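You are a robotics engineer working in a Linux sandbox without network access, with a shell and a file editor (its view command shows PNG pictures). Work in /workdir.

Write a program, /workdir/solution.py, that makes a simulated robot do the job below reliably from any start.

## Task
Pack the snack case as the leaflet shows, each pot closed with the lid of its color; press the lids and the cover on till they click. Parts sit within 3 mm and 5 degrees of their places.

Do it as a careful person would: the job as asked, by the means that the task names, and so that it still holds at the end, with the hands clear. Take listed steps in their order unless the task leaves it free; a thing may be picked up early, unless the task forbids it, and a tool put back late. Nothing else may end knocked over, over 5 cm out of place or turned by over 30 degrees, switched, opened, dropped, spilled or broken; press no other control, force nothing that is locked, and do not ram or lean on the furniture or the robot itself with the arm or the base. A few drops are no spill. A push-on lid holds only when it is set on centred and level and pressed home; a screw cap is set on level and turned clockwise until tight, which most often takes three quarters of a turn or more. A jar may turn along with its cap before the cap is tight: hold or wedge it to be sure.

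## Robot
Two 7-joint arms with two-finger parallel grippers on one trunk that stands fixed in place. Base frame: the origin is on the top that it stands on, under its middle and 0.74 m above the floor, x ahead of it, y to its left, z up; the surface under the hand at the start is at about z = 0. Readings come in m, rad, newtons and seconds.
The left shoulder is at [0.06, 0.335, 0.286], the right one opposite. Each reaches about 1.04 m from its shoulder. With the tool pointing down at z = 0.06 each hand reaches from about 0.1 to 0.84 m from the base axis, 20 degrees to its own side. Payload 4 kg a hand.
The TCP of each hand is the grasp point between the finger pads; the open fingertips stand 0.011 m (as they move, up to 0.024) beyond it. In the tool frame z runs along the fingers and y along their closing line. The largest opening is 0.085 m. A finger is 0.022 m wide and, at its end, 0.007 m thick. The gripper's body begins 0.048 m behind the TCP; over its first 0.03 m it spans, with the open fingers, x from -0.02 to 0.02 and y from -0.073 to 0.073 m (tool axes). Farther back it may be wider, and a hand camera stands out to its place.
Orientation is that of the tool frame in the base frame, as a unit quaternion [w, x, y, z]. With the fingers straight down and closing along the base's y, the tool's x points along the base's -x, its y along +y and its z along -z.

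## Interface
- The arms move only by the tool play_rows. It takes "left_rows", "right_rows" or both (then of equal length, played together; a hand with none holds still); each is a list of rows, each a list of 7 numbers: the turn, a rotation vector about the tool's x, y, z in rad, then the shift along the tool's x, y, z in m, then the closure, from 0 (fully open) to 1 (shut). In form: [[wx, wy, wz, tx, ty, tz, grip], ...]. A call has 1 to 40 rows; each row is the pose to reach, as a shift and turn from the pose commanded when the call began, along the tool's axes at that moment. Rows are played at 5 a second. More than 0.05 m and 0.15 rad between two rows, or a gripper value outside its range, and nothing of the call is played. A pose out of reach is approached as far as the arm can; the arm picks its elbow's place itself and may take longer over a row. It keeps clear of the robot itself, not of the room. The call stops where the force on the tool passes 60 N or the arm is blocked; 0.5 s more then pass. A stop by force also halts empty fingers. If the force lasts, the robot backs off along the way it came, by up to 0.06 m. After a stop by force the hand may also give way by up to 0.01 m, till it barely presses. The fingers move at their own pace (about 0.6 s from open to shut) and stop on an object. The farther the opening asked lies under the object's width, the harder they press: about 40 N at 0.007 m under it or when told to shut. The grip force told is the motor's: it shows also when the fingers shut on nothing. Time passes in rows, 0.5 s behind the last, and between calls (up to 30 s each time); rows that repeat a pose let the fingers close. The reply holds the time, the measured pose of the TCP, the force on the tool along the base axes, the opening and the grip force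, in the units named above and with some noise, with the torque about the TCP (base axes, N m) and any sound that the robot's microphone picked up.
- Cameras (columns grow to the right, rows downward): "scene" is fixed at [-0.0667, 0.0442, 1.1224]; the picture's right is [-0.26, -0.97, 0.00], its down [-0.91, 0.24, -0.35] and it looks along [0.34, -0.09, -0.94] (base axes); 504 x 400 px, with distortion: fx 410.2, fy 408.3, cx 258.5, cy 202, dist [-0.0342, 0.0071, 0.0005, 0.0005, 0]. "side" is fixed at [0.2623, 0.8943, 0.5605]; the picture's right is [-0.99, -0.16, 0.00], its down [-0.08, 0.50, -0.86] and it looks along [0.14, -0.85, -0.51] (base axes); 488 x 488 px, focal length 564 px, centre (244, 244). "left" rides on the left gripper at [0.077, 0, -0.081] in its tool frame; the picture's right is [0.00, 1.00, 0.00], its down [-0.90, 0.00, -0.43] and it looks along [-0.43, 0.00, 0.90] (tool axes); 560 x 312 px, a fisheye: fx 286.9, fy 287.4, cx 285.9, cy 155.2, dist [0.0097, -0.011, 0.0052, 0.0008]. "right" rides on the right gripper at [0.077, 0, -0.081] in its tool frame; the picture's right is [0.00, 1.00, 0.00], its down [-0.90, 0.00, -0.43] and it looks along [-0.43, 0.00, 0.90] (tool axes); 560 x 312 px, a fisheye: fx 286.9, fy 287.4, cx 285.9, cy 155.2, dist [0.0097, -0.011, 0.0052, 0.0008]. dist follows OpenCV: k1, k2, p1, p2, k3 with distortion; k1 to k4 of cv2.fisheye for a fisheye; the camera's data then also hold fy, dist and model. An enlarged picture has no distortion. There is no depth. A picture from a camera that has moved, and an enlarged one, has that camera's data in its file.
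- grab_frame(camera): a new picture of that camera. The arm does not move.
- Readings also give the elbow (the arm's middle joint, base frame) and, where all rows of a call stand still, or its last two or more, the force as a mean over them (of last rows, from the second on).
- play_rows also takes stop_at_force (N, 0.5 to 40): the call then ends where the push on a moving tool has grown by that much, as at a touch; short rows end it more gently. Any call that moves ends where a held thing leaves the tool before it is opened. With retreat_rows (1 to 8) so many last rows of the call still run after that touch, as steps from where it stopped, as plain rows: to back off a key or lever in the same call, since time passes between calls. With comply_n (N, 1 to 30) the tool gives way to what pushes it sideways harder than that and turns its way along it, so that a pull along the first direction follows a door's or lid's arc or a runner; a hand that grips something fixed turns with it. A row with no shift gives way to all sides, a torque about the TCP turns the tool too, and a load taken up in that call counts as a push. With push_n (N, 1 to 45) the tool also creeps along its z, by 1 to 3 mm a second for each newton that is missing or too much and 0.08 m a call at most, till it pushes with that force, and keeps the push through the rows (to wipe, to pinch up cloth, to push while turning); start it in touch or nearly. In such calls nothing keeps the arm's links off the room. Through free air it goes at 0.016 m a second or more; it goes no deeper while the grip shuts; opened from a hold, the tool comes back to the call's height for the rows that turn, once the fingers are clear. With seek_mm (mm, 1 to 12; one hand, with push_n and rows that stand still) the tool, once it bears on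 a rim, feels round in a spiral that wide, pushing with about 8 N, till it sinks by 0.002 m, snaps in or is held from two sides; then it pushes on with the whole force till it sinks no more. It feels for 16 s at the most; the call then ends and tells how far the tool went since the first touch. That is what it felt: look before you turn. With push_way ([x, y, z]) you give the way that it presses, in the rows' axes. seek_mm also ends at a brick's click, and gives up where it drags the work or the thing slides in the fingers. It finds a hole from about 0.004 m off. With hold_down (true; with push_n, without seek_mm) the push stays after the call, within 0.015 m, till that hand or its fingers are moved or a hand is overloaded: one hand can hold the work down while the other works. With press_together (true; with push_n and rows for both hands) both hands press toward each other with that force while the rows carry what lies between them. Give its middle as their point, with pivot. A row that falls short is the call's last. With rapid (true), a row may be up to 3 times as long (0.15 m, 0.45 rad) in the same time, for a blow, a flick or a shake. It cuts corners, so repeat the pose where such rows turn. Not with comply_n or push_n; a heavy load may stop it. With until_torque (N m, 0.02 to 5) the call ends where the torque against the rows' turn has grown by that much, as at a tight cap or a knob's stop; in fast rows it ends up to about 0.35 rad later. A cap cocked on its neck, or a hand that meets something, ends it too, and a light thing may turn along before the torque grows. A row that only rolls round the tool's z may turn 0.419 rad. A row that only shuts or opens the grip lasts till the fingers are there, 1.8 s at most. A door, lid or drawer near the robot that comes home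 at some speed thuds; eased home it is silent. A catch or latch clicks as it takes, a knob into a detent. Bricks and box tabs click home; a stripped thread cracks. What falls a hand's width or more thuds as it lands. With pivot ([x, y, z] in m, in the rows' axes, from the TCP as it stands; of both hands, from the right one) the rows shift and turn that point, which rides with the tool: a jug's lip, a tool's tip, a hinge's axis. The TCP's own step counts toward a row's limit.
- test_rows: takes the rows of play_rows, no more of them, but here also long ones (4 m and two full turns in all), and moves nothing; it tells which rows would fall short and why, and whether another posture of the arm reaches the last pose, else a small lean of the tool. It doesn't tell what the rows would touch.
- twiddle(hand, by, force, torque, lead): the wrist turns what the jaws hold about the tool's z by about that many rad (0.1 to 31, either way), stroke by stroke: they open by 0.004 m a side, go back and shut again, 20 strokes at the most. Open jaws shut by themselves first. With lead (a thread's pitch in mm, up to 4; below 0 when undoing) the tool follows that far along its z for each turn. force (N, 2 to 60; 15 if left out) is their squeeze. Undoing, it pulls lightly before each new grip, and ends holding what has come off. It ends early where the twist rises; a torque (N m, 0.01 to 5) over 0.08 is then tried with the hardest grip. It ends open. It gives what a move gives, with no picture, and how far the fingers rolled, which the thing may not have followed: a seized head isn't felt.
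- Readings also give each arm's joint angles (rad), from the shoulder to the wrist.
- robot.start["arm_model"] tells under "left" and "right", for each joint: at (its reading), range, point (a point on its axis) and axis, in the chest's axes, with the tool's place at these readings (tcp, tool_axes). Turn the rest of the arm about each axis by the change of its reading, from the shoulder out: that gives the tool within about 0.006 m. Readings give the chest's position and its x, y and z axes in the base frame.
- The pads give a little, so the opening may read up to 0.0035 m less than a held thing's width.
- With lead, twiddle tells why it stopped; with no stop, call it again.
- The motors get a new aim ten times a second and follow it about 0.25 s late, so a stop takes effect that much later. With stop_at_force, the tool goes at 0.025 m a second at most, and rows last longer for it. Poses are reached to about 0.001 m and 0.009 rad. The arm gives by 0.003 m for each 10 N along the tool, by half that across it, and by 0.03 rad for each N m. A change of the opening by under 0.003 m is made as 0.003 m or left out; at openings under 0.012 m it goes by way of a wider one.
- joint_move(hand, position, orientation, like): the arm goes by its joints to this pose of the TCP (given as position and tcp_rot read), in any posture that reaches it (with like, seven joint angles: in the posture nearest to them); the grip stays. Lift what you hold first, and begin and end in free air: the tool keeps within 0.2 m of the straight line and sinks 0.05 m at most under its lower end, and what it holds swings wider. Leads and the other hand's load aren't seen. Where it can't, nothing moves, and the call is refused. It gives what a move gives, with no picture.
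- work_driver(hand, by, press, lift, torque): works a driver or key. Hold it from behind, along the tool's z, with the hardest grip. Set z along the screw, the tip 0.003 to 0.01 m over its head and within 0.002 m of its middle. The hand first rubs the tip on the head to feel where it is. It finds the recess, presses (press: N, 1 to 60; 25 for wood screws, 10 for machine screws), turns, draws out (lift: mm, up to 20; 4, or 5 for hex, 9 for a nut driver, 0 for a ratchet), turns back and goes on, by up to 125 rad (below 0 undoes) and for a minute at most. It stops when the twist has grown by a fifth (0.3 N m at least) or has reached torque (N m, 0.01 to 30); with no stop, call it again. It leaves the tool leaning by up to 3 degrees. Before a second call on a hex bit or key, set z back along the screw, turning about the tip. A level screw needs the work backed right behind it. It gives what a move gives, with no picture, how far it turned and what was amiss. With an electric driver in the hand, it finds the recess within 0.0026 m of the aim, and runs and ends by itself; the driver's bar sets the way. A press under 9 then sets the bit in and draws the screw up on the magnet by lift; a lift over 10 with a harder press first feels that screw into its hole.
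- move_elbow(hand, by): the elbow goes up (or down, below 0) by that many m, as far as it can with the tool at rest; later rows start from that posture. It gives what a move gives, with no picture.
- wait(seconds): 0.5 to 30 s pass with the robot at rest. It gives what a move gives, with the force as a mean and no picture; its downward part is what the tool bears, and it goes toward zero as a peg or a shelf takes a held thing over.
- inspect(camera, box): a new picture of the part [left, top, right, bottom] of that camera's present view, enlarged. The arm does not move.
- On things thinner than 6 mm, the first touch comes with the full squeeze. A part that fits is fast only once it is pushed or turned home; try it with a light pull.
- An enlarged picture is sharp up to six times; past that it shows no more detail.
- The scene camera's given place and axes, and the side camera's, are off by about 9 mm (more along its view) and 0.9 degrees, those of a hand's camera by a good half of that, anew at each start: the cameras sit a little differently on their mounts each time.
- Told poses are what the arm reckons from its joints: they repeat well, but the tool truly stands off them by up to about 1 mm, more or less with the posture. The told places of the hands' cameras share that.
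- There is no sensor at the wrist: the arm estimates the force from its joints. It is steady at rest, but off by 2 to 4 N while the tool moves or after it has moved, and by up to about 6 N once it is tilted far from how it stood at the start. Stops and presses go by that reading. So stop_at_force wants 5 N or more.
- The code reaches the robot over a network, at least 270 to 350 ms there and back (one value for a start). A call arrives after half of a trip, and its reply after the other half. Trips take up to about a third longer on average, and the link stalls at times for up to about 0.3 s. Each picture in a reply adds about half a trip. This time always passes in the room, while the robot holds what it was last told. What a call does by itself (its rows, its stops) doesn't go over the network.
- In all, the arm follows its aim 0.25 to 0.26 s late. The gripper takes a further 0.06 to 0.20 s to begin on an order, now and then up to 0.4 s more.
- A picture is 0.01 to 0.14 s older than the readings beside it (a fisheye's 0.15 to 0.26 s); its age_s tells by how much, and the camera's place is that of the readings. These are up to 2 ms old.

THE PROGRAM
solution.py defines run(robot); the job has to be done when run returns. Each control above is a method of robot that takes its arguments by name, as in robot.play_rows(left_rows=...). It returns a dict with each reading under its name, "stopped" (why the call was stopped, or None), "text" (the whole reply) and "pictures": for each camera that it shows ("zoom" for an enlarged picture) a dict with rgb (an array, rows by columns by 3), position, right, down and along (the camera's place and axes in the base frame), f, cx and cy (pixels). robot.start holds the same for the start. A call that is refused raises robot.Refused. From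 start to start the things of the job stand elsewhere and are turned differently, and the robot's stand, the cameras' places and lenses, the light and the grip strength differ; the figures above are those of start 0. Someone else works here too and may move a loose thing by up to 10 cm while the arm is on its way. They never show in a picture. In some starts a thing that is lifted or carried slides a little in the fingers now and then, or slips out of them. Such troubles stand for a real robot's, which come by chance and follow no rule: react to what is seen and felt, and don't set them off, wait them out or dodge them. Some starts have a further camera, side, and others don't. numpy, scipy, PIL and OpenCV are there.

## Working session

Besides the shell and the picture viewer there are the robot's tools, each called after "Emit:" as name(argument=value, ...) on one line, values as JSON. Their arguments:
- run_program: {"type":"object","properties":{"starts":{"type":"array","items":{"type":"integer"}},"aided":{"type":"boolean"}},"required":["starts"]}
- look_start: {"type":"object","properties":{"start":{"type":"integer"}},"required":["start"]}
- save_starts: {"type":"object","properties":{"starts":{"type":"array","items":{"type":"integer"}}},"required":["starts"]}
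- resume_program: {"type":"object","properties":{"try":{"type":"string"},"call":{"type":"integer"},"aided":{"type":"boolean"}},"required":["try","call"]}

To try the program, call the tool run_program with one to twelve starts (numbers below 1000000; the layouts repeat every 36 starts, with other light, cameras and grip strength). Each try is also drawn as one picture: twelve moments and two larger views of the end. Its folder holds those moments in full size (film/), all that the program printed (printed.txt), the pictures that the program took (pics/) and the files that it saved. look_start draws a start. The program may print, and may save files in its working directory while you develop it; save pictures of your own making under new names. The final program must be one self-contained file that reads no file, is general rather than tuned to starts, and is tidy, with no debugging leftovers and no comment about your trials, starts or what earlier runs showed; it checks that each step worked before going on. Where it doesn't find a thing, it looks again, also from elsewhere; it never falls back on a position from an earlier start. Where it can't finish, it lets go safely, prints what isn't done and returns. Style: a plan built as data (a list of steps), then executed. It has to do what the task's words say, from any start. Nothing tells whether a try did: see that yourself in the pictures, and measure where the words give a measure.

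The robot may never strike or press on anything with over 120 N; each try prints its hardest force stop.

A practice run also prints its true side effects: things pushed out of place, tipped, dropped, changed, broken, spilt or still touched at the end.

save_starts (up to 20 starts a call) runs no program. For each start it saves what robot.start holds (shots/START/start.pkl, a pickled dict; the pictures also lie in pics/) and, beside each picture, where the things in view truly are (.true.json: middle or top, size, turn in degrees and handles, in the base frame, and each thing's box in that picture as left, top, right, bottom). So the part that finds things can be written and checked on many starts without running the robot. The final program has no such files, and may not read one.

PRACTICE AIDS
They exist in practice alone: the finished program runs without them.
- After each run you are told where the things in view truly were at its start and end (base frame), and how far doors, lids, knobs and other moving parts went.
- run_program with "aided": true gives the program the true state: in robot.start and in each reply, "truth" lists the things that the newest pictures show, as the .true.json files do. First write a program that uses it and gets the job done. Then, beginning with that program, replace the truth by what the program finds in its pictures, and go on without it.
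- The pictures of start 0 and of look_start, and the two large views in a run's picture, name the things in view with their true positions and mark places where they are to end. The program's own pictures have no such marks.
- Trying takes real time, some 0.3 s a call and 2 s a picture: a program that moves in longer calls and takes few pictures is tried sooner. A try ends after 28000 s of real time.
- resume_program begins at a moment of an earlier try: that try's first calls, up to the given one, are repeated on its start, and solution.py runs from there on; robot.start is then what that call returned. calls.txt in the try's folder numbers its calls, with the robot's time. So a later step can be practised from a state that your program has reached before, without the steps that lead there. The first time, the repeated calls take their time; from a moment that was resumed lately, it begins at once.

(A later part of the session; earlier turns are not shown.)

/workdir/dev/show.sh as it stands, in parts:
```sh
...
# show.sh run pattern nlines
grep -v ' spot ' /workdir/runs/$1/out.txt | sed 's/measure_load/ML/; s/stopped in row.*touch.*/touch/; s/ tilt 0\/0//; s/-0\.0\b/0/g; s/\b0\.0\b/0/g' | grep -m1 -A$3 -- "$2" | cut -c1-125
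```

Emit:
run_program(starts=[109,111,101,123,133,108,64,65,67,54,72,78], aided=true)

```text
start 109: the program ran to its end; ended at 529 s after 311 calls; force stops 0; side effects: none; picture: runs/049_start109/film.png
truly, at the start (base frame, m): snack case middle [0.361, -0.099, 0.028], turned -92.0 degrees; long divider middle [0.297, -0.404, 0.03], turned -90.0 degrees; short divider middle [0.257, -0.404, 0.03], turned -90.0 degrees; short divider middle [0.217, -0.403, 0.03], turned -90.0 degrees; red dip pot middle [0.36, 0.223, 0.023], turned -89.0 degrees; yellow dip pot middle [0.361, 0.138, 0.023], turned -89.0 degrees; blue dip pot middle [0.321, 0.299, 0.023], turned -6.0 degrees; raisin box middle [0.448, 0.194, 0.016], turned -113.0 degrees; mini cracker pack middle [0.45, 0.28, 0.02], turned 148.0 degrees; oat bite pack middle [0.171, 0.111, 0.01], turned 52.0 degrees; red dip pot lid middle [0.218, 0.032, 0.006], turned 152.0 degrees; yellow dip pot lid middle [0.269, 0.155, 0.011], turned 109.0 degrees; blue dip pot lid middle [0.225, -0.157, 0.006], turned -70.0 degrees; snack case cover middle [0.406, -0.404, 0.02], turned -90.0 degrees; leaflet middle [0.637, -0.084, 0.133], turned -88.0 degrees; white tray middle [0.36, 0.223, 0.006], turned -89.0 degrees
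truly, at the end (base frame, m): snack case middle [0.361, -0.099, 0.028], turned -92.0 degrees; long divider middle [0.297, -0.404, 0.03], turned -90.0 degrees; short divider middle [0.257, -0.404, 0.03], turned -90.0 degrees; short divider middle [0.217, -0.403, 0.03], turned -90.0 degrees; red dip pot middle [0.36, 0.223, 0.023], turned -89.0 degrees; yellow dip pot middle [0.361, 0.138, 0.023], turned -89.0 degrees; blue dip pot middle [0.321, 0.299, 0.023], turned -6.0 degrees; raisin box middle [0.448, 0.194, 0.016], turned -113.0 degrees; mini cracker pack middle [0.323, -0.168, 0.021], turned -2.0 degrees; oat bite pack middle [0.171, 0.111, 0.01], turned 52.0 degrees; red dip pot lid middle [0.218, 0.032, 0.006], turned 152.0 degrees; yellow dip pot lid middle [0.269, 0.155, 0.011], turned 109.0 degrees; blue dip pot lid middle [0.225, -0.157, 0.006], turned -70.0 degrees; snack case cover middle [0.406, -0.404, 0.02], turned -90.0 degrees; white tray middle [0.342, -0.404, 0.012], turned -90.0 degrees
 real 602

start 111: the program ran to its end; ended at 530 s after 314 calls; force stops 0; side effects: none; picture: runs/049_start111/film.png
truly, at the start (base frame, m): snack case middle [0.355, -0.04, 0.028], turned -90.0 degrees; long divider middle [0.303, -0.33, 0.03], turned -87.0 degrees; short divider middle [0.263, -0.332, 0.03], turned -87.0 degrees; short divider middle [0.223, -0.334, 0.03], turned -87.0 degrees; red dip pot middle [0.365, 0.25, 0.023], turned -88.0 degrees; yellow dip pot middle [0.102, 0.139, 0.018], turned 2.0 degrees; blue dip pot middle [0.362, 0.335, 0.023], turned -88.0 degrees; raisin box middle [0.48, 0.206, 0.016], turned 101.0 degrees; mini cracker pack middle [0.23, -0.004, 0.015], turned 96.0 degrees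; oat bite pack middle [0.483, 0.438, 0.01], turned 158.0 degrees; red dip pot lid middle [0.337, 0.438, 0.006], turned 22.0 degrees; yellow dip pot lid middle [0.254, 0.356, 0.011], turned -136.0 degrees; blue dip pot lid middle [0.335, 0.174, 0.011], turned 127.0 degrees; snack case cover middle [0.411, -0.323, 0.02], turned -87.0 degrees; leaflet middle [0.641, -0.079, 0.133], turned -91.0 degrees; white tray middle [0.365, 0.25, 0.006], turned -88.0 degrees
truly, at the end (base frame, m): snack case middle [0.355, -0.04, 0.028], turned -90.0 degrees; long divider middle [0.303, -0.33, 0.03], turned -87.0 degrees; short divider middle [0.263, -0.332, 0.03], turned -87.0 degrees; short divider middle [0.223, -0.334, 0.03], turned -87.0 degrees; red dip pot middle [0.365, 0.25, 0.023], turned -88.0 degrees; yellow dip pot middle [0.102, 0.139, 0.018], turned 2.0 degrees; blue dip pot middle [0.362, 0.335, 0.023], turned -88.0 degrees; raisin box middle [0.48, 0.206, 0.016], turned 101.0 degrees; mini cracker pack middle [0.319, -0.11, 0.021], turned 0.0 degrees; oat bite pack middle [0.483, 0.438, 0.01], turned 158.0 degrees; red dip pot lid middle [0.337, 0.438, 0.006], turned 22.0 degrees; yellow dip pot lid middle [0.254, 0.356, 0.011], turned -136.0 degrees; blue dip pot lid middle [0.335, 0.174, 0.011], turned 127.0 degrees; snack case cover middle [0.411, -0.323, 0.02], turned -87.0 degrees; white tray middle [0.347, -0.327, 0.012], turned -87.0 degrees
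 real 596

start 101: the program ran to its end; ended at 648 s after 373 calls; force stops 0; side effects: none; picture: runs/049_start101/film.png
truly, at the start (base frame, m): snack case middle [0.355, -0.09, 0.028], turned -90.0 degrees; long divider middle [0.305, -0.38, 0.03], turned -88.0 degrees; short divider middle [0.265, -0.381, 0.03], turned -88.0 degrees; short divider middle [0.225, -0.383, 0.03], turned -88.0 degrees; red dip pot middle [0.348, 0.198, 0.023], turned -89.0 degrees; yellow dip pot middle [0.488, -0.008, 0.018], turned 66.0 degrees; blue dip pot middle [0.302, 0.107, 0.023], turned -172.0 degrees; raisin box middle [0.376, 0.103, 0.016], turned 16.0 degrees; mini cracker pack middle [0.285, 0.429, 0.015], turned -114.0 degrees; oat bite pack middle [0.484, 0.407, 0.01], turned -15.0 degrees; red dip pot lid middle [0.282, 0.208, 0.011], turned -86.0 degrees; yellow dip pot lid middle [0.074, 0.159, 0.006], turned 118.0 degrees; blue dip pot lid middle [0.201, -0.087, 0.006], turned -164.0 degrees; snack case cover middle [0.414, -0.375, 0.02], turned -88.0 degrees; leaflet middle [0.635, -0.09, 0.133], turned -90.0 degrees; white tray middle [0.348, 0.198, 0.006], turned -89.0 degrees
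truly, at the end (base frame, m): snack case middle [0.355, -0.09, 0.028], turned -90.0 degrees; long divider middle [0.305, -0.38, 0.03], turned -88.0 degrees; short divider middle [0.265, -0.381, 0.03], turned -88.0 degrees; short divider middle [0.225, -0.383, 0.03], turned -88.0 degrees; red dip pot middle [0.348, 0.198, 0.023], turned -89.0 degrees; yellow dip pot middle [0.488, -0.008, 0.018], turned 66.0 degrees; blue dip pot middle [0.302, 0.107, 0.023], turned -172.0 degrees; raisin box middle [0.376, 0.103, 0.016], turned 16.0 degrees; mini cracker pack middle [0.319, -0.16, 0.021], turned 0.0 degrees; oat bite pack middle [0.484, 0.407, 0.01], turned -15.0 degrees; red dip pot lid middle [0.282, 0.208, 0.011], turned -86.0 degrees; yellow dip pot lid middle [0.074, 0.159, 0.006], turned 118.0 degrees; blue dip pot lid middle [0.201, -0.087, 0.006], turned -164.0 degrees; snack case cover middle [0.414, -0.375, 0.02], turned -88.0 degrees; white tray middle [0.35, -0.378, 0.012], turned -88.0 degrees
 real 688

start 123: the program ran to its end; ended at 640 s after 330 calls; force stops 0; side effects: none; picture: runs/049_start123/film.png
truly, at the start (base frame, m): snack case middle [0.327, -0.117, 0.028], turned -88.0 degrees; long divider middle [0.299, -0.409, 0.03], turned -91.0 degrees; short divider middle [0.259, -0.408, 0.03], turned -91.0 degrees; short divider middle [0.219, -0.407, 0.03], turned -91.0 degrees; red dip pot middle [0.345, 0.205, 0.023], turned -90.0 degrees; yellow dip pot middle [0.254, 0.253, 0.023], turned -96.0 degrees; blue dip pot middle [0.602, 0.239, 0.018], turned 47.0 degrees; raisin box middle [0.433, 0.12, 0.016], turned -85.0 degrees; mini cracker pack middle [0.279, 0.188, 0.02], turned -93.0 degrees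; oat bite pack middle [0.466, -0.036, 0.01], turned 122.0 degrees; red dip pot lid middle [0.031, 0.204, 0.006], turned 125.0 degrees; yellow dip pot lid middle [0.372, 0.276, 0.011], turned -97.0 degrees; blue dip pot lid middle [0.129, -0.004, 0.006], turned -82.0 degrees; snack case cover middle [0.408, -0.411, 0.02], turned -91.0 degrees; white tray middle [0.344, -0.41, 0.012], turned -91.0 degrees; leaflet middle [0.638, -0.1, 0.133], turned -90.0 degrees
truly, at the end (base frame, m): snack case middle [0.327, -0.117, 0.028], turned -88.0 degrees; long divider middle [0.299, -0.409, 0.03], turned -91.0 degrees; short divider middle [0.259, -0.408, 0.03], turned -91.0 degrees; short divider middle [0.219, -0.407, 0.03], turned -91.0 degrees; red dip pot middle [0.345, 0.205, 0.023], turned -90.0 degrees; yellow dip pot middle [0.254, 0.253, 0.023], turned -96.0 degrees; blue dip pot middle [0.602, 0.239, 0.018], turned 47.0 degrees; raisin box middle [0.433, 0.12, 0.016], turned -85.0 degrees; mini cracker pack middle [0.31, 0.58, 0.015], turned 0.0 degrees; oat bite pack middle [0.466, -0.036, 0.01], turned 122.0 degrees; red dip pot lid middle [0.031, 0.204, 0.006], turned 125.0 degrees; yellow dip pot lid middle [0.372, 0.276, 0.011], turned -97.0 degrees; blue dip pot lid middle [0.129, -0.004, 0.006], turned -82.0 degrees; snack case cover middle [0.408, -0.411, 0.02], turned -91.0 degrees; white tray middle [0.344, -0.41, 0.012], turned -91.0 degrees
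Stopped the cracker pack would not go into its place
 real 692

start 133: the program ran to its end; ended at 669 s after 326 calls; force stops 0; side effects: none; picture: runs/049_start133/film.png
truly, at the start (base frame, m): snack case middle [0.366, -0.104, 0.028], turned -85.0 degrees; long divider middle [0.298, -0.403, 0.03], turned -86.0 degrees; short divider middle [0.258, -0.406, 0.03], turned -86.0 degrees; short divider middle [0.218, -0.408, 0.03], turned -86.0 degrees; red dip pot middle [0.345, 0.205, 0.023], turned -90.0 degrees; yellow dip pot middle [0.127, 0.148, 0.018], turned 123.0 degrees; blue dip pot middle [0.44, 0.195, 0.023], turned 34.0 degrees; raisin box middle [0.2, -0.15, 0.011], turned 120.0 degrees; mini cracker pack middle [0.058, 0.22, 0.015], turned -94.0 degrees; oat bite pack middle [0.319, 0.293, 0.015], turned -155.0 degrees; red dip pot lid middle [0.32, 0.426, 0.006], turned -160.0 degrees; yellow dip pot lid middle [0.194, -0.01, 0.006], turned 154.0 degrees; blue dip pot lid middle [0.597, 0.251, 0.006], turned -23.0 degrees; snack case cover middle [0.407, -0.396, 0.02], turned -86.0 degrees; white tray middle [0.345, 0.205, 0.006], turned -90.0 degrees; leaflet middle [0.641, -0.086, 0.133], turned -91.0 degrees
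truly, at the end (base frame, m): snack case middle [0.366, -0.104, 0.028], turned -85.0 degrees; long divider middle [0.298, -0.403, 0.03], turned -86.0 degrees; short divider middle [0.258, -0.406, 0.03], turned -86.0 degrees; short divider middle [0.218, -0.408, 0.03], turned -86.0 degrees; red dip pot middle [0.345, 0.205, 0.023], turned -90.0 degrees; yellow dip pot middle [0.127, 0.148, 0.018], turned 123.0 degrees; blue dip pot middle [0.44, 0.195, 0.023], turned 34.0 degrees; raisin box middle [0.2, -0.15, 0.011], turned 120.0 degrees; mini cracker pack middle [0.31, 0.581, 0.015], turned 0.0 degrees; oat bite pack middle [0.319, 0.293, 0.015], turned -155.0 degrees; red dip pot lid middle [0.32, 0.426, 0.006], turned -160.0 degrees; yellow dip pot lid middle [0.194, -0.01, 0.006], turned 154.0 degrees; blue dip pot lid middle [0.597, 0.251, 0.006], turned -23.0 degrees; snack case cover middle [0.407, -0.396, 0.02], turned -86.0 degrees; white tray middle [0.343, -0.4, 0.012], turned -86.0 degrees
Stopped the cracker pack would not go into its place
 real 696

start 108: the program ran to its end; ended at 599 s after 288 calls; force stops 0; side effects: none; picture: runs/049_start108/film.png
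truly, at the start (base frame, m): snack case middle [0.359, -0.089, 0.028], turned -87.0 degrees; long divider middle [0.296, -0.387, 0.03], turned -86.0 degrees; short divider middle [0.256, -0.389, 0.03], turned -86.0 degrees; short divider middle [0.216, -0.392, 0.03], turned -86.0 degrees; red dip pot middle [0.348, 0.2, 0.023], turned -90.0 degrees; yellow dip pot middle [0.265, 0.115, 0.023], turned -123.0 degrees; blue dip pot middle [0.421, 0.276, 0.023], turned -159.0 degrees; raisin box middle [0.159, 0.181, 0.011], turned -122.0 degrees; mini cracker pack middle [0.372, 0.428, 0.015], turned 18.0 degrees; oat bite pack middle [0.539, 0.4, 0.01], turned 108.0 degrees; red dip pot lid middle [0.28, 0.305, 0.011], turned 81.0 degrees; yellow dip pot lid middle [0.453, 0.2, 0.011], turned -13.0 degrees; blue dip pot lid middle [0.215, -0.169, 0.006], turned 79.0 degrees; snack case cover middle [0.404, -0.38, 0.02], turned -86.0 degrees; leaflet middle [0.635, -0.09, 0.133], turned -90.0 degrees; white tray middle [0.348, 0.2, 0.006], turned -90.0 degrees
truly, at the end (base frame, m): snack case middle [0.359, -0.089, 0.028], turned -87.0 degrees; long divider middle [0.296, -0.387, 0.03], turned -86.0 degrees; short divider middle [0.256, -0.389, 0.03], turned -86.0 degrees; short divider middle [0.216, -0.392, 0.03], turned -86.0 degrees; red dip pot middle [0.348, 0.2, 0.023], turned -90.0 degrees; yellow dip pot middle [0.265, 0.115, 0.023], turned -123.0 degrees; blue dip pot middle [0.421, 0.276, 0.023], turned -159.0 degrees; raisin box middle [0.159, 0.181, 0.011], turned -122.0 degrees; mini cracker pack middle [0.31, 0.58, 0.015], turned 0.0 degrees; oat bite pack middle [0.539, 0.4, 0.01], turned 108.0 degrees; red dip pot lid middle [0.28, 0.305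, 0.011], turned 81.0 degrees; yellow dip pot lid middle [0.453, 0.2, 0.011], turned -13.0 degrees; blue dip pot lid middle [0.215, -0.169, 0.006], turned 79.0 degrees; snack case cover middle [0.404, -0.38, 0.02], turned -86.0 degrees; white tray middle [0.341, -0.384, 0.012], turned -86.0 degrees
Stopped the cracker pack would not go into its place
 real 646

start 64: the program ran to its end; ended at 730 s after 381 calls; force stops 0; side effects: none; picture: runs/049_start64/film.png
truly, at the start (base frame, m): snack case middle [0.303, -0.139, 0.028], turned -89.0 degrees; long divider middle [0.245, -0.459, 0.03], turned -86.0 degrees; short divider middle [0.205, -0.462, 0.03], turned -86.0 degrees; short divider middle [0.165, -0.465, 0.03], turned -86.0 degrees; red dip pot middle [0.295, 0.155, 0.023], turned -90.0 degrees; yellow dip pot middle [0.208, 0.141, 0.023], turned -175.0 degrees; blue dip pot middle [0.295, 0.24, 0.023], turned -90.0 degrees; raisin box middle [0.441, -0.207, 0.011], turned -96.0 degrees; mini cracker pack middle [0.204, 0.349, 0.015], turned -118.0 degrees; oat bite pack middle [0.085, 0.114, 0.01], turned 159.0 degrees; red dip pot lid middle [0.21, 0.24, 0.011], turned 90.0 degrees; yellow dip pot lid middle [0.376, 0.266, 0.011], turned 94.0 degrees; blue dip pot lid middle [0.135, -0.105, 0.006], turned 138.0 degrees; snack case cover middle [0.353, -0.451, 0.02], turned -86.0 degrees; leaflet middle [0.592, -0.127, 0.133], turned -91.0 degrees; white tray middle [0.29, -0.455, 0.012], turned -86.0 degrees
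truly, at the end (base frame, m): snack case middle [0.303, -0.139, 0.028], turned -89.0 degrees; long divider middle [0.245, -0.459, 0.03], turned -86.0 degrees; short divider middle [0.205, -0.462, 0.03], turned -86.0 degrees; short divider middle [0.165, -0.465, 0.03], turned -86.0 degrees; red dip pot middle [0.295, 0.155, 0.023], turned -90.0 degrees; yellow dip pot middle [0.208, 0.141, 0.023], turned -175.0 degrees; blue dip pot middle [0.295, 0.24, 0.023], turned -90.0 degrees; raisin box middle [0.441, -0.207, 0.011], turned -96.0 degrees; mini cracker pack middle [0.52, 0.19, 0.015], turned 0.0 degrees; oat bite pack middle [0.085, 0.114, 0.01], turned 159.0 degrees; red dip pot lid middle [0.21, 0.24, 0.011], turned 90.0 degrees; yellow dip pot lid middle [0.376, 0.266, 0.011], turned 94.0 degrees; blue dip pot lid middle [0.135, -0.105, 0.006], turned 138.0 degrees; snack case cover middle [0.353, -0.451, 0.02], turned -86.0 degrees; white tray middle [0.29, -0.455, 0.012], turned -86.0 degrees
Stopped the cracker pack would not go into its place
 real 724

start 65: the program ran to its end; ended at 631 s after 286 calls; force stops 0; side effects: none; picture: runs/049_start65/film.png
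truly, at the start (base frame, m): snack case middle [0.355, -0.09, 0.028], turned -90.0 degrees; long divider middle [0.305, -0.38, 0.03], turned -88.0 degrees; short divider middle [0.265, -0.381, 0.03], turned -88.0 degrees; short divider middle [0.225, -0.383, 0.03], turned -88.0 degrees; red dip pot middle [0.348, 0.198, 0.023], turned -89.0 degrees; yellow dip pot middle [0.488, -0.008, 0.018], turned 66.0 degrees; blue dip pot middle [0.302, 0.107, 0.023], turned -172.0 degrees; raisin box middle [0.376, 0.103, 0.016], turned 16.0 degrees; mini cracker pack middle [0.285, 0.429, 0.015], turned -114.0 degrees; oat bite pack middle [0.484, 0.407, 0.01], turned -15.0 degrees; red dip pot lid middle [0.282, 0.208, 0.011], turned -86.0 degrees; yellow dip pot lid middle [0.074, 0.159, 0.006], turned 118.0 degrees; blue dip pot lid middle [0.201, -0.087, 0.006], turned -164.0 degrees; snack case cover middle [0.414, -0.375, 0.02], turned -88.0 degrees; white tray middle [0.348, 0.198, 0.006], turned -89.0 degrees; leaflet middle [0.635, -0.09, 0.133], turned -90.0 degrees
truly, at the end (base frame, m): snack case middle [0.326, -0.084, 0.028], turned -88.0 degrees; long divider middle [0.305, -0.38, 0.03], turned -88.0 degrees; short divider middle [0.265, -0.381, 0.03], turned -88.0 degrees; short divider middle [0.225, -0.383, 0.03], turned -88.0 degrees; red dip pot middle [0.348, 0.198, 0.023], turned -89.0 degrees; yellow dip pot middle [0.488, -0.008, 0.018], turned 66.0 degrees; blue dip pot middle [0.302, 0.107, 0.023], turned -172.0 degrees; raisin box middle [0.376, 0.103, 0.016], turned 16.0 degrees; mini cracker pack middle [0.31, 0.58, 0.015], turned 0.0 degrees; oat bite pack middle [0.484, 0.407, 0.01], turned -15.0 degrees; red dip pot lid middle [0.282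, 0.208, 0.011], turned -86.0 degrees; yellow dip pot lid middle [0.074, 0.159, 0.006], turned 118.0 degrees; blue dip pot lid middle [0.201, -0.087, 0.006], turned -164.0 degrees; snack case cover middle [0.414, -0.375, 0.02], turned -88.0 degrees; white tray middle [0.35, -0.378, 0.012], turned -88.0 degrees
Stopped the cracker pack would not go into its place
 real 658

start 67: the program ran to its end; ended at 667 s after 378 calls; force stops 0; side effects: none; picture: runs/049_start67/film.png
truly, at the start (base frame, m): snack case middle [0.295, -0.044, 0.028], turned -90.0 degrees; long divider middle [0.247, -0.351, 0.03], turned -88.0 degrees; short divider middle [0.207, -0.352, 0.03], turned -88.0 degrees; short divider middle [0.167, -0.354, 0.03], turned -88.0 degrees; red dip pot middle [0.295, 0.255, 0.023], turned -90.0 degrees; yellow dip pot middle [0.394, 0.259, 0.023], turned -49.0 degrees; blue dip pot middle [0.283, 0.335, 0.023], turned -145.0 degrees; raisin box middle [0.442, 0.038, 0.011], turned -56.0 degrees; mini cracker pack middle [0.51, 0.293, 0.015], turned -132.0 degrees; oat bite pack middle [0.039, 0.109, 0.01], turned 107.0 degrees; red dip pot lid middle [0.36, 0.483, 0.006], turned -97.0 degrees; yellow dip pot lid middle [0.139, -0.102, 0.006], turned 128.0 degrees; blue dip pot lid middle [0.155, 0.002, 0.006], turned 54.0 degrees; snack case cover middle [0.356, -0.346, 0.02], turned -88.0 degrees; leaflet middle [0.585, -0.04, 0.133], turned -90.0 degrees; white tray middle [0.295, 0.255, 0.006], turned -90.0 degrees
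truly, at the end (base frame, m): snack case middle [0.295, -0.044, 0.028], turned -90.0 degrees; long divider middle [0.247, -0.351, 0.03], turned -88.0 degrees; short divider middle [0.207, -0.352, 0.03], turned -88.0 degrees; short divider middle [0.167, -0.354, 0.03], turned -88.0 degrees; red dip pot middle [0.295, 0.255, 0.023], turned -90.0 degrees; yellow dip pot middle [0.394, 0.259, 0.023], turned -49.0 degrees; blue dip pot middle [0.283, 0.335, 0.023], turned -145.0 degrees; raisin box middle [0.442, 0.038, 0.011], turned -56.0 degrees; mini cracker pack middle [0.259, -0.114, 0.021], turned 0.0 degrees; oat bite pack middle [0.039, 0.109, 0.01], turned 107.0 degrees; red dip pot lid middle [0.36, 0.483, 0.006], turned -97.0 degrees; yellow dip pot lid middle [0.139, -0.102, 0.006], turned 128.0 degrees; blue dip pot lid middle [0.155, 0.002, 0.006], turned 54.0 degrees; snack case cover middle [0.356, -0.346, 0.02], turned -88.0 degrees; white tray middle [0.292, -0.349, 0.012], turned -88.0 degrees
 real 710

start 54: the program ran to its end; ended at 641 s after 302 calls; force stops 0; side effects: none; picture: runs/049_start54/film.png
truly, at the start (base frame, m): snack case middle [0.382, -0.182, 0.028], turned -88.0 degrees; long divider middle [0.3, -0.476, 0.03], turned -90.0 degrees; short divider middle [0.26, -0.476, 0.03], turned -90.0 degrees; short divider middle [0.22, -0.476, 0.03], turned -90.0 degrees; red dip pot middle [0.345, 0.105, 0.023], turned -90.0 degrees; yellow dip pot middle [0.216, -0.171, 0.018], turned 88.0 degrees; blue dip pot middle [0.094, 0.045, 0.018], turned 76.0 degrees; raisin box middle [0.25, 0.128, 0.016], turned 90.0 degrees; mini cracker pack middle [0.357, 0.017, 0.02], turned -162.0 degrees; oat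 bite pack middle [0.521, 0.056, 0.01], turned 29.0 degrees; red dip pot lid middle [0.235, 0.015, 0.011], turned -56.0 degrees; yellow dip pot lid middle [0.098, 0.169, 0.006], turned -114.0 degrees; blue dip pot lid middle [0.424, 0.118, 0.011], turned -25.0 degrees; snack case cover middle [0.409, -0.476, 0.02], turned -90.0 degrees; white tray middle [0.345, -0.476, 0.012], turned -90.0 degrees; leaflet middle [0.639, -0.202, 0.133], turned -93.0 degrees
truly, at the end (base frame, m): snack case middle [0.382, -0.182, 0.028], turned -88.0 degrees; long divider middle [0.3, -0.476, 0.03], turned -90.0 degrees; short divider middle [0.26, -0.476, 0.03], turned -90.0 degrees; short divider middle [0.22, -0.476, 0.03], turned -90.0 degrees; red dip pot middle [0.345, 0.105, 0.023], turned -90.0 degrees; yellow dip pot middle [0.216, -0.171, 0.018], turned 88.0 degrees; blue dip pot middle [0.094, 0.045, 0.018], turned 76.0 degrees; raisin box middle [0.25, 0.128, 0.016], turned 90.0 degrees; mini cracker pack middle [0.31, 0.58, 0.015], turned 0.0 degrees; oat bite pack middle [0.521, 0.056, 0.01], turned 29.0 degrees; red dip pot lid middle [0.235, 0.015, 0.011], turned -56.0 degrees; yellow dip pot lid middle [0.098, 0.169, 0.006], turned -114.0 degrees; blue dip pot lid middle [0.424, 0.118, 0.011], turned -25.0 degrees; snack case cover middle [0.409, -0.476, 0.02], turned -90.0 degrees; white tray middle [0.345, -0.476, 0.012], turned -90.0 degrees
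Stopped the cracker pack would not go into its place
 real 676

start 72: the program ran to its end; ended at 577 s after 282 calls; force stops 0; side effects: none; picture: runs/049_start72/film.png
truly, at the start (base frame, m): snack case middle [0.359, -0.089, 0.028], turned -87.0 degrees; long divider middle [0.296, -0.387, 0.03], turned -86.0 degrees; short divider middle [0.256, -0.389, 0.03], turned -86.0 degrees; short divider middle [0.216, -0.392, 0.03], turned -86.0 degrees; red dip pot middle [0.348, 0.2, 0.023], turned -90.0 degrees; yellow dip pot middle [0.265, 0.115, 0.023], turned -123.0 degrees; blue dip pot middle [0.421, 0.276, 0.023], turned -159.0 degrees; raisin box middle [0.159, 0.181, 0.011], turned -122.0 degrees; mini cracker pack middle [0.372, 0.428, 0.015], turned 18.0 degrees; oat bite pack middle [0.539, 0.4, 0.01], turned 108.0 degrees; red dip pot lid middle [0.28, 0.305, 0.011], turned 81.0 degrees; yellow dip pot lid middle [0.453, 0.2, 0.011], turned -13.0 degrees; blue dip pot lid middle [0.215, -0.169, 0.006], turned 79.0 degrees; snack case cover middle [0.404, -0.38, 0.02], turned -86.0 degrees; leaflet middle [0.635, -0.09, 0.133], turned -90.0 degrees; white tray middle [0.348, 0.2, 0.006], turned -90.0 degrees
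truly, at the end (base frame, m): snack case middle [0.359, -0.089, 0.028], turned -87.0 degrees; long divider middle [0.296, -0.387, 0.03], turned -86.0 degrees; short divider middle [0.256, -0.389, 0.03], turned -86.0 degrees; short divider middle [0.216, -0.392, 0.03], turned -86.0 degrees; red dip pot middle [0.348, 0.2, 0.023], turned -90.0 degrees; yellow dip pot middle [0.265, 0.115, 0.023], turned -123.0 degrees; blue dip pot middle [0.421, 0.276, 0.023], turned -159.0 degrees; raisin box middle [0.159, 0.181, 0.011], turned -122.0 degrees; mini cracker pack middle [0.31, 0.581, 0.015], turned 0.0 degrees; oat bite pack middle [0.539, 0.4, 0.01], turned 108.0 degrees; red dip pot lid middle [0.28, 0.305, 0.011], turned 81.0 degrees; yellow dip pot lid middle [0.453, 0.2, 0.011], turned -13.0 degrees; blue dip pot lid middle [0.215, -0.169, 0.006], turned 79.0 degrees; snack case cover middle [0.404, -0.38, 0.02], turned -86.0 degrees; white tray middle [0.341, -0.384, 0.012], turned -86.0 degrees
Stopped the cracker pack would not go into its place
 real 619

start 78: the program ran to its end; ended at 541 s after 312 calls; force stops 0; side effects: none; picture: runs/049_start78/film.png
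truly, at the start (base frame, m): snack case middle [0.348, -0.017, 0.028], turned -91.0 degrees; long divider middle [0.306, -0.305, 0.03], turned -88.0 degrees; short divider middle [0.266, -0.306, 0.03], turned -88.0 degrees; short divider middle [0.226, -0.307, 0.03], turned -88.0 degrees; red dip pot middle [0.346, 0.302, 0.023], turned -90.0 degrees; yellow dip pot middle [0.145, 0.231, 0.018], turned 178.0 degrees; blue dip pot middle [0.346, 0.387, 0.023], turned -90.0 degrees; raisin box middle [0.573, 0.291, 0.011], turned 112.0 degrees; mini cracker pack middle [0.068, 0.223, 0.015], turned 70.0 degrees; oat bite pack middle [0.46, 0.517, 0.01], turned -137.0 degrees; red dip pot lid middle [0.142, 0.427, 0.006], turned 2.0 degrees; yellow dip pot lid middle [0.446, 0.379, 0.011], turned -33.0 degrees; blue dip pot lid middle [0.147, -0.095, 0.006], turned -53.0 degrees; snack case cover middle [0.415, -0.302, 0.02], turned -88.0 degrees; white tray middle [0.346, 0.302, 0.006], turned -90.0 degrees; leaflet middle [0.635, 0.01, 0.133], turned -90.0 degrees
truly, at the end (base frame, m): snack case middle [0.348, -0.017, 0.028], turned -91.0 degrees; long divider middle [0.306, -0.305, 0.03], turned -88.0 degrees; short divider middle [0.266, -0.306, 0.03], turned -88.0 degrees; short divider middle [0.226, -0.307, 0.03], turned -88.0 degrees; red dip pot middle [0.346, 0.302, 0.023], turned -90.0 degrees; yellow dip pot middle [0.145, 0.231, 0.018], turned 178.0 degrees; blue dip pot middle [0.346, 0.387, 0.023], turned -90.0 degrees; raisin box middle [0.573, 0.291, 0.011], turned 112.0 degrees; mini cracker pack middle [0.31, -0.087, 0.021], turned -2.0 degrees; oat bite pack middle [0.46, 0.517, 0.01], turned -137.0 degrees; red dip pot lid middle [0.142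, 0.427, 0.006], turned 2.0 degrees; yellow dip pot lid middle [0.446, 0.379, 0.011], turned -33.0 degrees; blue dip pot lid middle [0.147, -0.095, 0.006], turned -53.0 degrees; snack case cover middle [0.415, -0.302, 0.02], turned -88.0 degrees; white tray middle [0.351, -0.304, 0.012], turned -88.0 degrees
 real 606
```

```bash
cd /workdir && for s in 109 111 101 123 133 108 64 65 67 54 72 78; do echo "== $s"; grep -E '^CYC [0-9]|^[a-z].*: ' runs/049_start$s/out.txt | sed 's/close/c/; s/hold/h/; s/CYC //' | cut -c1-230 | awk '!a[$0]++' | head -13; done; echo; grep -h 'empty score' runs/049_start*/out.txt | awk '{print $4}' | sort | uniq -c | tr '\n' ' '
```

```text
== 109
cracker pack: something is in its way
0 c 1.0 | h 1.0 1.1 [1.2 s0.48] 0.7X [0.7 s0.48] 1.0
1 c 2.1 | h 2.1 1.7 [1.6 s0.48] 2.2
2 c 0.8 0.1 2.4 | h 2.4 1.7 [2.1 s0.52] 2.3
3 c 0.9 | h 0.9 1.4 [0.7 s0.51] 1.8
4 c 0.9 | h 0.9 1.0 [1.1 s0.45] 0.6
5 c 1.8 | h 1.8 2.0 [1.7 s0.48] 2.7
6 c 1.1 | h 1.1 1.2 [1.4 s0.49] 1.2
7 c 2.5 | h 2.5 1.9 [1.9 s0.49] 1.8
8 c 1.3 | h 1.3 1.8 [0.8 s0.49] 1.5
9 c 0.8 0.0 1.7 | h 1.7 2.0 [1.6 s0.46] 2.6
== 111
0 c 1.4 | h 1.4 1.3 [1.0 s0.54] 0.8
1 c 0.6 0.1 1.7 | h 1.7 1.5 [1.3 s0.50] 1.8
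2 c 1.1 | h 1.1 1.1 [0.8 s0.51] 1.3
3 c 0.6 0.2 1.9 | h 1.9 1.8 [1.6 s0.51] 1.9
4 c 1.1 | h 1.1 1.3 [1.1 s0.53] 2.2
5 c 1.5 | h 1.5 1.0 [1.0 s0.53] 1.4
6 c 1.9 | h 1.9 1.5 [2.1 s0.52] 1.7
7 c 1.4 | h 1.4 1.6 [0.8 s0.51] 1.1
8 c 0.9 | h 0.9 1.4 [0.8 s0.54] 1.4
9 c 1.5 | h 1.5 1.6 [2.0 s0.50] 1.6
== 101
cracker pack: the snack case is not where it was
cracker pack: there is no clear way to its seat
0 c 0.6 0.0 2.0 0.9 | h 2.0 2.3 [2.0 s0.39] 2.0 2.0 [2.3 s0.36] 2.3 1.7X 0.9 1.0 [1.1 s0.53] 1.5
1 c 1.0 | h 1.0 0.8 [1.3 s0.49] 0.3(pa48/77)
2 c 1.8 | h 1.8 0.9 [1.4 s0.52] 2.0
3 c 0.9 | h 0.9 0.8 [1.0 s0.38] 1.5
4 c 2.4 | h 2.4 2.3 [2.2 s0.49] 2.4
5 c 1.6 | h 1.6 1.1 [0.8 s0.35] 1.6
6 c 0.8 0.1 2.0 | h 2.0 1.6 [2.0 s0.53] 1.7
7 c 0.9 | h 0.9 0.5(pa49/89) [1.0 s0.49] 1.7
8 c 2.0 | h 2.0 2.4 [1.9 s0.52] 2.4
9 c 1.5 | h 1.5 1.6 [1.2 s0.53] 1.9
== 123
0 c 0.6 0.0 2.0 | h 2.0 1.9 [1.6 s0.46] 2.3
1 c 1.1 | h 1.1 0.8 [0.5 s0.40] 1.4
cracker pack: the snack case is not where it was
cracker pack: there is no clear way to its seat
2 c 1.8 1.0 1.2 0.9 1.2 | h 1.8 1.7 [2.0 s0.43] 2.0 1.6 [2.1 s0.43] 2.1 2.2 1.0 1.4 [0.9 s0.45] 0.9 1.5 1.2 1.2 [1.0 s0.45] 1.0 0.9 0.9 0.9 [0.8 s0.44] 0.8 1.5 1.2 0.3(pa38/75) [0.7 s0.44] 0.7 1.0
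== 133
0 c 0.9 | h 0.9 1.2 [0.4 s0.51] 1.3
1 c 1.7 | h 1.7 1.1 [1.3 s0.41] 1.7
cracker pack: the snack case is not where it was
cracker pack: there is no clear way to its seat
2 c 1.3 0.9 0.8 0.2 1.8 1.2 0.4 0.1 1.4 | h 1.3 0.9 [1.0 s0.48] 1.0 1.0 [1.0 s0.48] 1.0 0.6 0.9 0.4(pa38/76) [0.6 s0.48] 0.6 0.6 1.8 2.2 [1.5 s0.45] 1.5 1.6X 1.2 1.4 [1.0 s0.47] 1.0 1.2 1.4 1.8 [1.4 s0.46] 1.4 1.8
== 108
cracker pack: the snack case is not where it was
cracker pack: there is no clear way to its seat
0 c 0.6 0.0 1.6 0.7 0.1 1.2 1.4 0.9 0.5 0.1 1.9 | h 1.6 1.7 [1.3 s0.47] 1.3 1.4 [1.5 s0.49] 1.5 1.3X 1.2 0.8 [0.8 s0.48] 0.8 0.8 1.4 1.0 [0.8 s0.48] 0.8 1.3 0.9 0.7 [0.9 s0.49] 0.9 1.2 1.9 1.6 [1.4 s0.46] 1.4 1.6
== 64
cracker pack: the right arm was held up on its way
0 c 1.4 1.0 | h 1.4 0.4(pa38/68) 1.1 1.0 0.9 [1.2 s0.49] 1.1
1 c 1.9 0.9 | h 1.9 2.1 [1.6 s0.40] 2.0 0.9 0.6 [0.8 s0.49] 1.1
cracker pack: the snack case is not where it was
cracker pack: there is no clear way to its seat
cracker pack: it has slipped out
2 c 1.3 1.1 0.8 0.1 1.5 1.3 0.6 0.0 1.9 1.5 | h 1.3 0.7 [1.2 s0.47] 1.2 1.3 [0.9 s0.45] 0.9 1.2 1.1 0.5!(pa27/76) 0.5!(pa29/75) 1.5 1.8 [1.3 s0.46] 1.3 1.6X 1.3 1.5 [1.5 s0.48] 1.5 1.5 1.9 1.3 [1.4 s0.46] 1.4 2.4 1.5 0.8 [0.8 s0.4
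== 65
cracker pack: the snack case is not where it was
cracker pack: there is no clear way to its seat
0 c 0.5 0.0 1.1 0.5 0.1 1.0 0.5 0.1 1.8 1.2 0.7 0.1 1.9 | h 1.1 1.6 [1.3 s0.42] 1.3 1.1 [2.1 s0.40] 2.1 1.8 1.0 1.0 [0.7 s0.44] 0.7 1.1 1.8 1.3 [1.7 s0.42] 1.7 2.2X 1.2 1.1 [0.9 s0.45] 0.9 0.9 1.9 1.7 [1.8 s0.45] 1.8 1.7
== 67
0 c 1.4 | h 1.4 1.4 [0.8 s0.51] 1.0
1 c 1.8 | h 1.8 2.0 [1.4 s0.52] 2.8
2 c 0.6 0.1 2.0 | h 2.0 2.2 [2.5 s0.50] 2.4
3 c 1.0 | h 1.0 0.5(pa48/76) [1.5 s0.49] 2.3
cracker pack: the snack case is not where it was
cracker pack: there is no clear way to its seat
4 c 0.9 0.8 0.0 2.1 | h 0.9 1.4 [1.3 s0.46] 1.3 1.1 [1.1 s0.48] 1.1 1.1 2.1 2.0 [1.7 s0.50] 2.2
5 c 1.8 | h 1.8 1.6 [0.5 s0.50] 1.3
6 c 0.8 0.0 1.9 | h 1.9 1.3 [2.1 s0.50] 1.9
7 c 1.0 | h 1.0 1.2 [1.0 s0.49] 1.4
8 c 2.1 | h 2.1 2.2 [2.0 s0.47] 2.2
9 c 1.7 | h 1.7 1.3 [0.9 s0.51] 1.3
== 54
cracker pack: the snack case is not where it was
cracker pack: there is no clear way to its seat
0 c 1.5 1.0 0.8 0.1 2.0 0.8 0.0 0.6 0.0 1.6 1.1 | h 1.5 0.9 [1.0 s0.44] 1.0 0.7 [0.6 s0.46] 0.6 1.6 1.0 0.6 [0.3 s0.46] 0.3(pa43/88) 0.6 2.0 2.2 [2.1 s0.45] 2.1 2.4 1.6 2.0 [2.0 s0.45] 2.0 2.4 1.1 1.2 [1.2 s0.46] 1.2 1.4
== 72
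cracker pack: the snack case is not where it was
cracker pack: there is no clear way to its seat
0 c 0.6 0.1 1.6 1.3 1.2 1.4 1.2 | h 1.6 2.2 [1.5 s0.46] 1.5 2.0 [1.6 s0.49] 1.6 1.6X 1.3 1.2 [1.1 s0.51] 1.1 1.3 1.2 1.0 [0.6 s0.50] 0.6 0.7 1.4 0.9 [0.8 s0.50] 0.8 1.3 1.2 0.7 [1.3 s0.49] 1.3 1.5
== 78
0 c 1.3 | h 1.3 1.2 [0.6 s0.50] 1.4
1 c 1.0 | h 1.0 0.6 [1.0 s0.48] 1.4
2 c 2.2 | h 2.2 2.0 [2.2 s0.50] 2.2
3 c 1.0 | h 1.0 1.6 [0.7 s0.47] 0.4(pa43/77)
4 c 1.2 | h 1.2 1.0 [0.8 s0.47] 1.2
5 c 2.6 | h 2.6 1.9 [1.9 s0.49] 2.4
6 c 1.1 | h 1.1 1.4 [1.3 s0.50] 1.2
7 c 2.6 | h 2.6 2.3 [2.0 s0.50] 2.4
8 c 1.5 | h 1.5 0.9 [1.0 s0.46] 1.3
9 c 1.1 | h 1.1 0.9 [1.0 s0.49] 1.1

      1 0.09       2 0.10       1 0.11       2 0.12       2 0.13       3 0.14       3 0.15       3 0.16       4 0.17       5 0.18       8 0.19       6 0.20       4 0.21       2 0.22       1 0.23       2 0.24       3 0.25       2 0.27       1 0.28       1 0.31 
```

```bash
cd /workdir && grep -h 'stopped' runs/049_start*/out.txt | sed 's/\[[0-9]*\]//' | sort | uniq -c; grep -B8 -A6 'something is in its way' runs/049_start109/out.txt | cut -c1-200; echo; grep -B6 -A8 'held up' runs/049_start64/out.txt | cut -c1-200 | head -50; echo;  grep -B5 -A8 'slipped' runs/049_start64/out.txt | cut -c1-200 | head -30;  grep -h 'empty score' runs/049_start*/out.txt | awk '{print $5}' | tr '\n' ' '
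```

```text
      1     stopped in row 11 (left hand): touch; the commanded pose now l
      5     stopped in row 12 (left hand): touch; the commanded pose now l
      1     stopped in row 3 (left hand): touch; the commanded pose now li
  [51] spot cracker pack [0.449 0.28  0.005] pa35/296 pa35/274
  [51] spot raisin box [0.449 0.195 0.005] pa47/293 pa46/289
[51] 93s == cracker pack
  [53] approach left [ 2.56 -0.  ] [-0.  0. 35.] 
  [54] measure e(-1.2,-0.3,0.0,-0.0) tilt 0/0 pa34/102 pa34/102
  [56] measure e(-1.2,-0.4,0.0,0.2) tilt 0/0 pa46/102 pa46/102
  [62] measure_load 1.1 67.1 e(-1.3,0.7,-0.9,0.7) tilt 0/0 ca61/64 ca61/64 pa48/88 pa46/87
   [63] stopped in row 3 (left hand): touch; the commanded pose now li
cracker pack: something is in its way
[63] 135s !! regroup ca61/64 ca61/64 pa48/88 pa46/87
  [68] measure_load 0.9 67.2 e(-1.4,-0.3,-0.8,0.0) tilt 0/0 ca61/64 ca61/64 pa48/89 pa46/88
  [77] has_settled ok 0.6 0.8 e(-0.1,-0.6,0.8,-0.1) tilt 0/0 pa45/77 pa43/89
  [80] measure e(0.3,-0.2,-0.0,-0.8) tilt 0/0 pa42/102 pa42/102
  [80] check stray 0.7 0.0 e(-0.5,0.4,-0.0,-0.4) tilt 0/0 pa42/102 pa42/102
CYC 0 close 1.0 | hold 1.0 1.1 [1.2 s0.48] 0.7X [0.7 s0.48] 1.0

  [57] spot red lid [0.209 0.239 0.005] li42/380 li10/175
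  [57] spot oat bite pack [0.083 0.114 0.   ] pa47/403 pa44/403
  [57] spot cracker pack [0.203 0.348 0.   ] pa34/295 pa34/300
  [57] spot raisin box [ 0.441 -0.207  0.   ] pa50/516 pa28/485
[57] 101s == cracker pack
   [59] right hand out of reach, approached as far as the arm can: row 25 (row 25: the arm would meet the ot
cracker pack: the right arm was held up on its way
[59] 123s !! regroup 
  [61] approach right [ 2.68 -0.09] [-0.  1. 31.] 
  [62] measure e(-0.6,0.3,0.0,0.5) tilt 0/0 pa42/104 pa41/104
  [64] measure e(-1.1,0.9,0.0,0.4) tilt 0/0 pa43/104 pa43/104
[67] 135s !! set_aside
  [77] aim_camera True left [0.3  0.37 0.14] [-2.89 -0.2 ] 
  [80] aim_camera True left [0.3  0.34 0.14] [ 2.1  -0.35] 
  [83] aim_camera True left [0.31 0.35 0.14] [-0.78  0.25] 

  [218] aim_camera True left [0.31 0.58 0.14] [-2.62 -0.05] 
  [219] examine !! cracker pack True [0.311 0.58  0.   ] e(0.3,0.1,0.0,0.1) tilt 0/0 
  [221] approach left [-3.14  0.  ] [ 0. -0. 35.] 
  [222] measure e(0.4,0.1,0.0,0.1) tilt 0/0 pa37/82 pa37/82
  [224] measure e(0.4,0.3,0.0,-0.5) tilt 0/0 pa43/102 pa43/102
cracker pack: it has slipped out
[227] 424s !! regroup pa27/75 pa27/76
  [231] aim_camera True left [0.31 0.58 0.14] [ 1.57 -0.05] 
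  [234] aim_camera True left [0.31 0.58 0.14] [-0.78 -0.05] 
  [237] aim_camera True left [0.31 0.58 0.14] [-2.62 -0.05] 
  [238] examine !! cracker pack True [0.318 0.587 0.   ] e(0.0,0.3,0.0,-0.3) tilt 0/0 
  [240] approach left [-2.97 -0.  ] [ 0. -0. 35.] 
  [241] measure e(0.3,-0.1,0.0,-0.3) tilt 0/0 pa40/84 pa40/84
  [243] measure e(0.3,0.1,0.0,-0.6) tilt 0/0 pa44/102 pa44/102
e(-0.0,-1.0,-0.0,0.0) e(1.0,-0.0,-0.0,0.0) e(-0.0,-1.0,-0.0,0.0) e(-1.0,-1.0,-0.0,0.0) e(-0.0,-2.0,-0.0,0.0) e(-1.0,0.0,-0.0,0.0) e(-0.0,0.0,-0.0,0.0) e(1.0,-0.0,-0.0,1.0) e(-0.0,-1.0,-0.0,0.0) e(1.0,-0.0,-0.0,0.0) e(-0.6,-0.3,-0.0,0.0) e(1.6,0.3,-0.0,1.0) e(-0.6,-1.3,0.0,1.0) e(0.6,0.3,-0.0,1.0) e(-1.6,-0.3,-0.0,0.0) e(1.6,-0.7,-0.0,1.0) e(-0.6,-0.3,-0.0,0.0) e(0.6,-0.7,-0.0,0.0) e(-1.6,0.7,-0.0,0.0) e(0.6,0.3,-0.0,0.0) e(0.0,-1.0,-0.0,0.0) e(1.0,0.0,-0.0,0.0) e(-1.0,-1.0,-0.0,0.0) e(1.0,0.0,-0.0,0.0) e(0.0,-1.0,0.0,-1.0) e(1.0,0.0,-0.0,0.0) e(0.0,-1.0,-0.0,0.0) e(1.0,1.0,-0.0,0.0) e(-1.0,-1.0,-0.0,0.0) e(1.0,0.0,-0.0,0.0) e(0.5,-1.8,-0.0,0.0) !!e(-2.5,0.8,-0.0,0.0) e(-0.2,1.8,-0.0,0.0) e(-0.8,0.2,-0.0,0.0) e(0.8,0.6,-0.0,0.0) e(1.2,0.4,-0.0,0.0) e(-0.0,-1.0,-0.0,0.0) e(2.0,1.0,-0.0,1.0) e(-0.0,-1.0,-0.0,0.0) e(2.0,1.0,-0.0,1.0) e(-0.0,0.0,-0.0,0.0) e(1.0,-0.0,-0.0,1.0) e(0.0,0.0,-0.0,0.0) e(2.0,-0.0,-0.0,0.0) e(0.0,0.0,0.0,1.0) e(1.0,-0.0,-0.0,0.0) e(-0.8,0.4,-0.0,0.0) e(0.8,-0.4,-0.0,1.0) e(1.2,-0.6,-0.0,1.0) e(0.8,-0.4,-0.0,1.0) e(0.2,-0.6,-0.0,0.0) e(0.8,-0.4,-0.0,1.0) e(0.2,0.4,-0.0,0.0) e(0.8,-0.4,-0.0,0.0) e(0.2,0.4,-0.0,0.0) e(1.8,0.6,-0.0,1.0) 
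```

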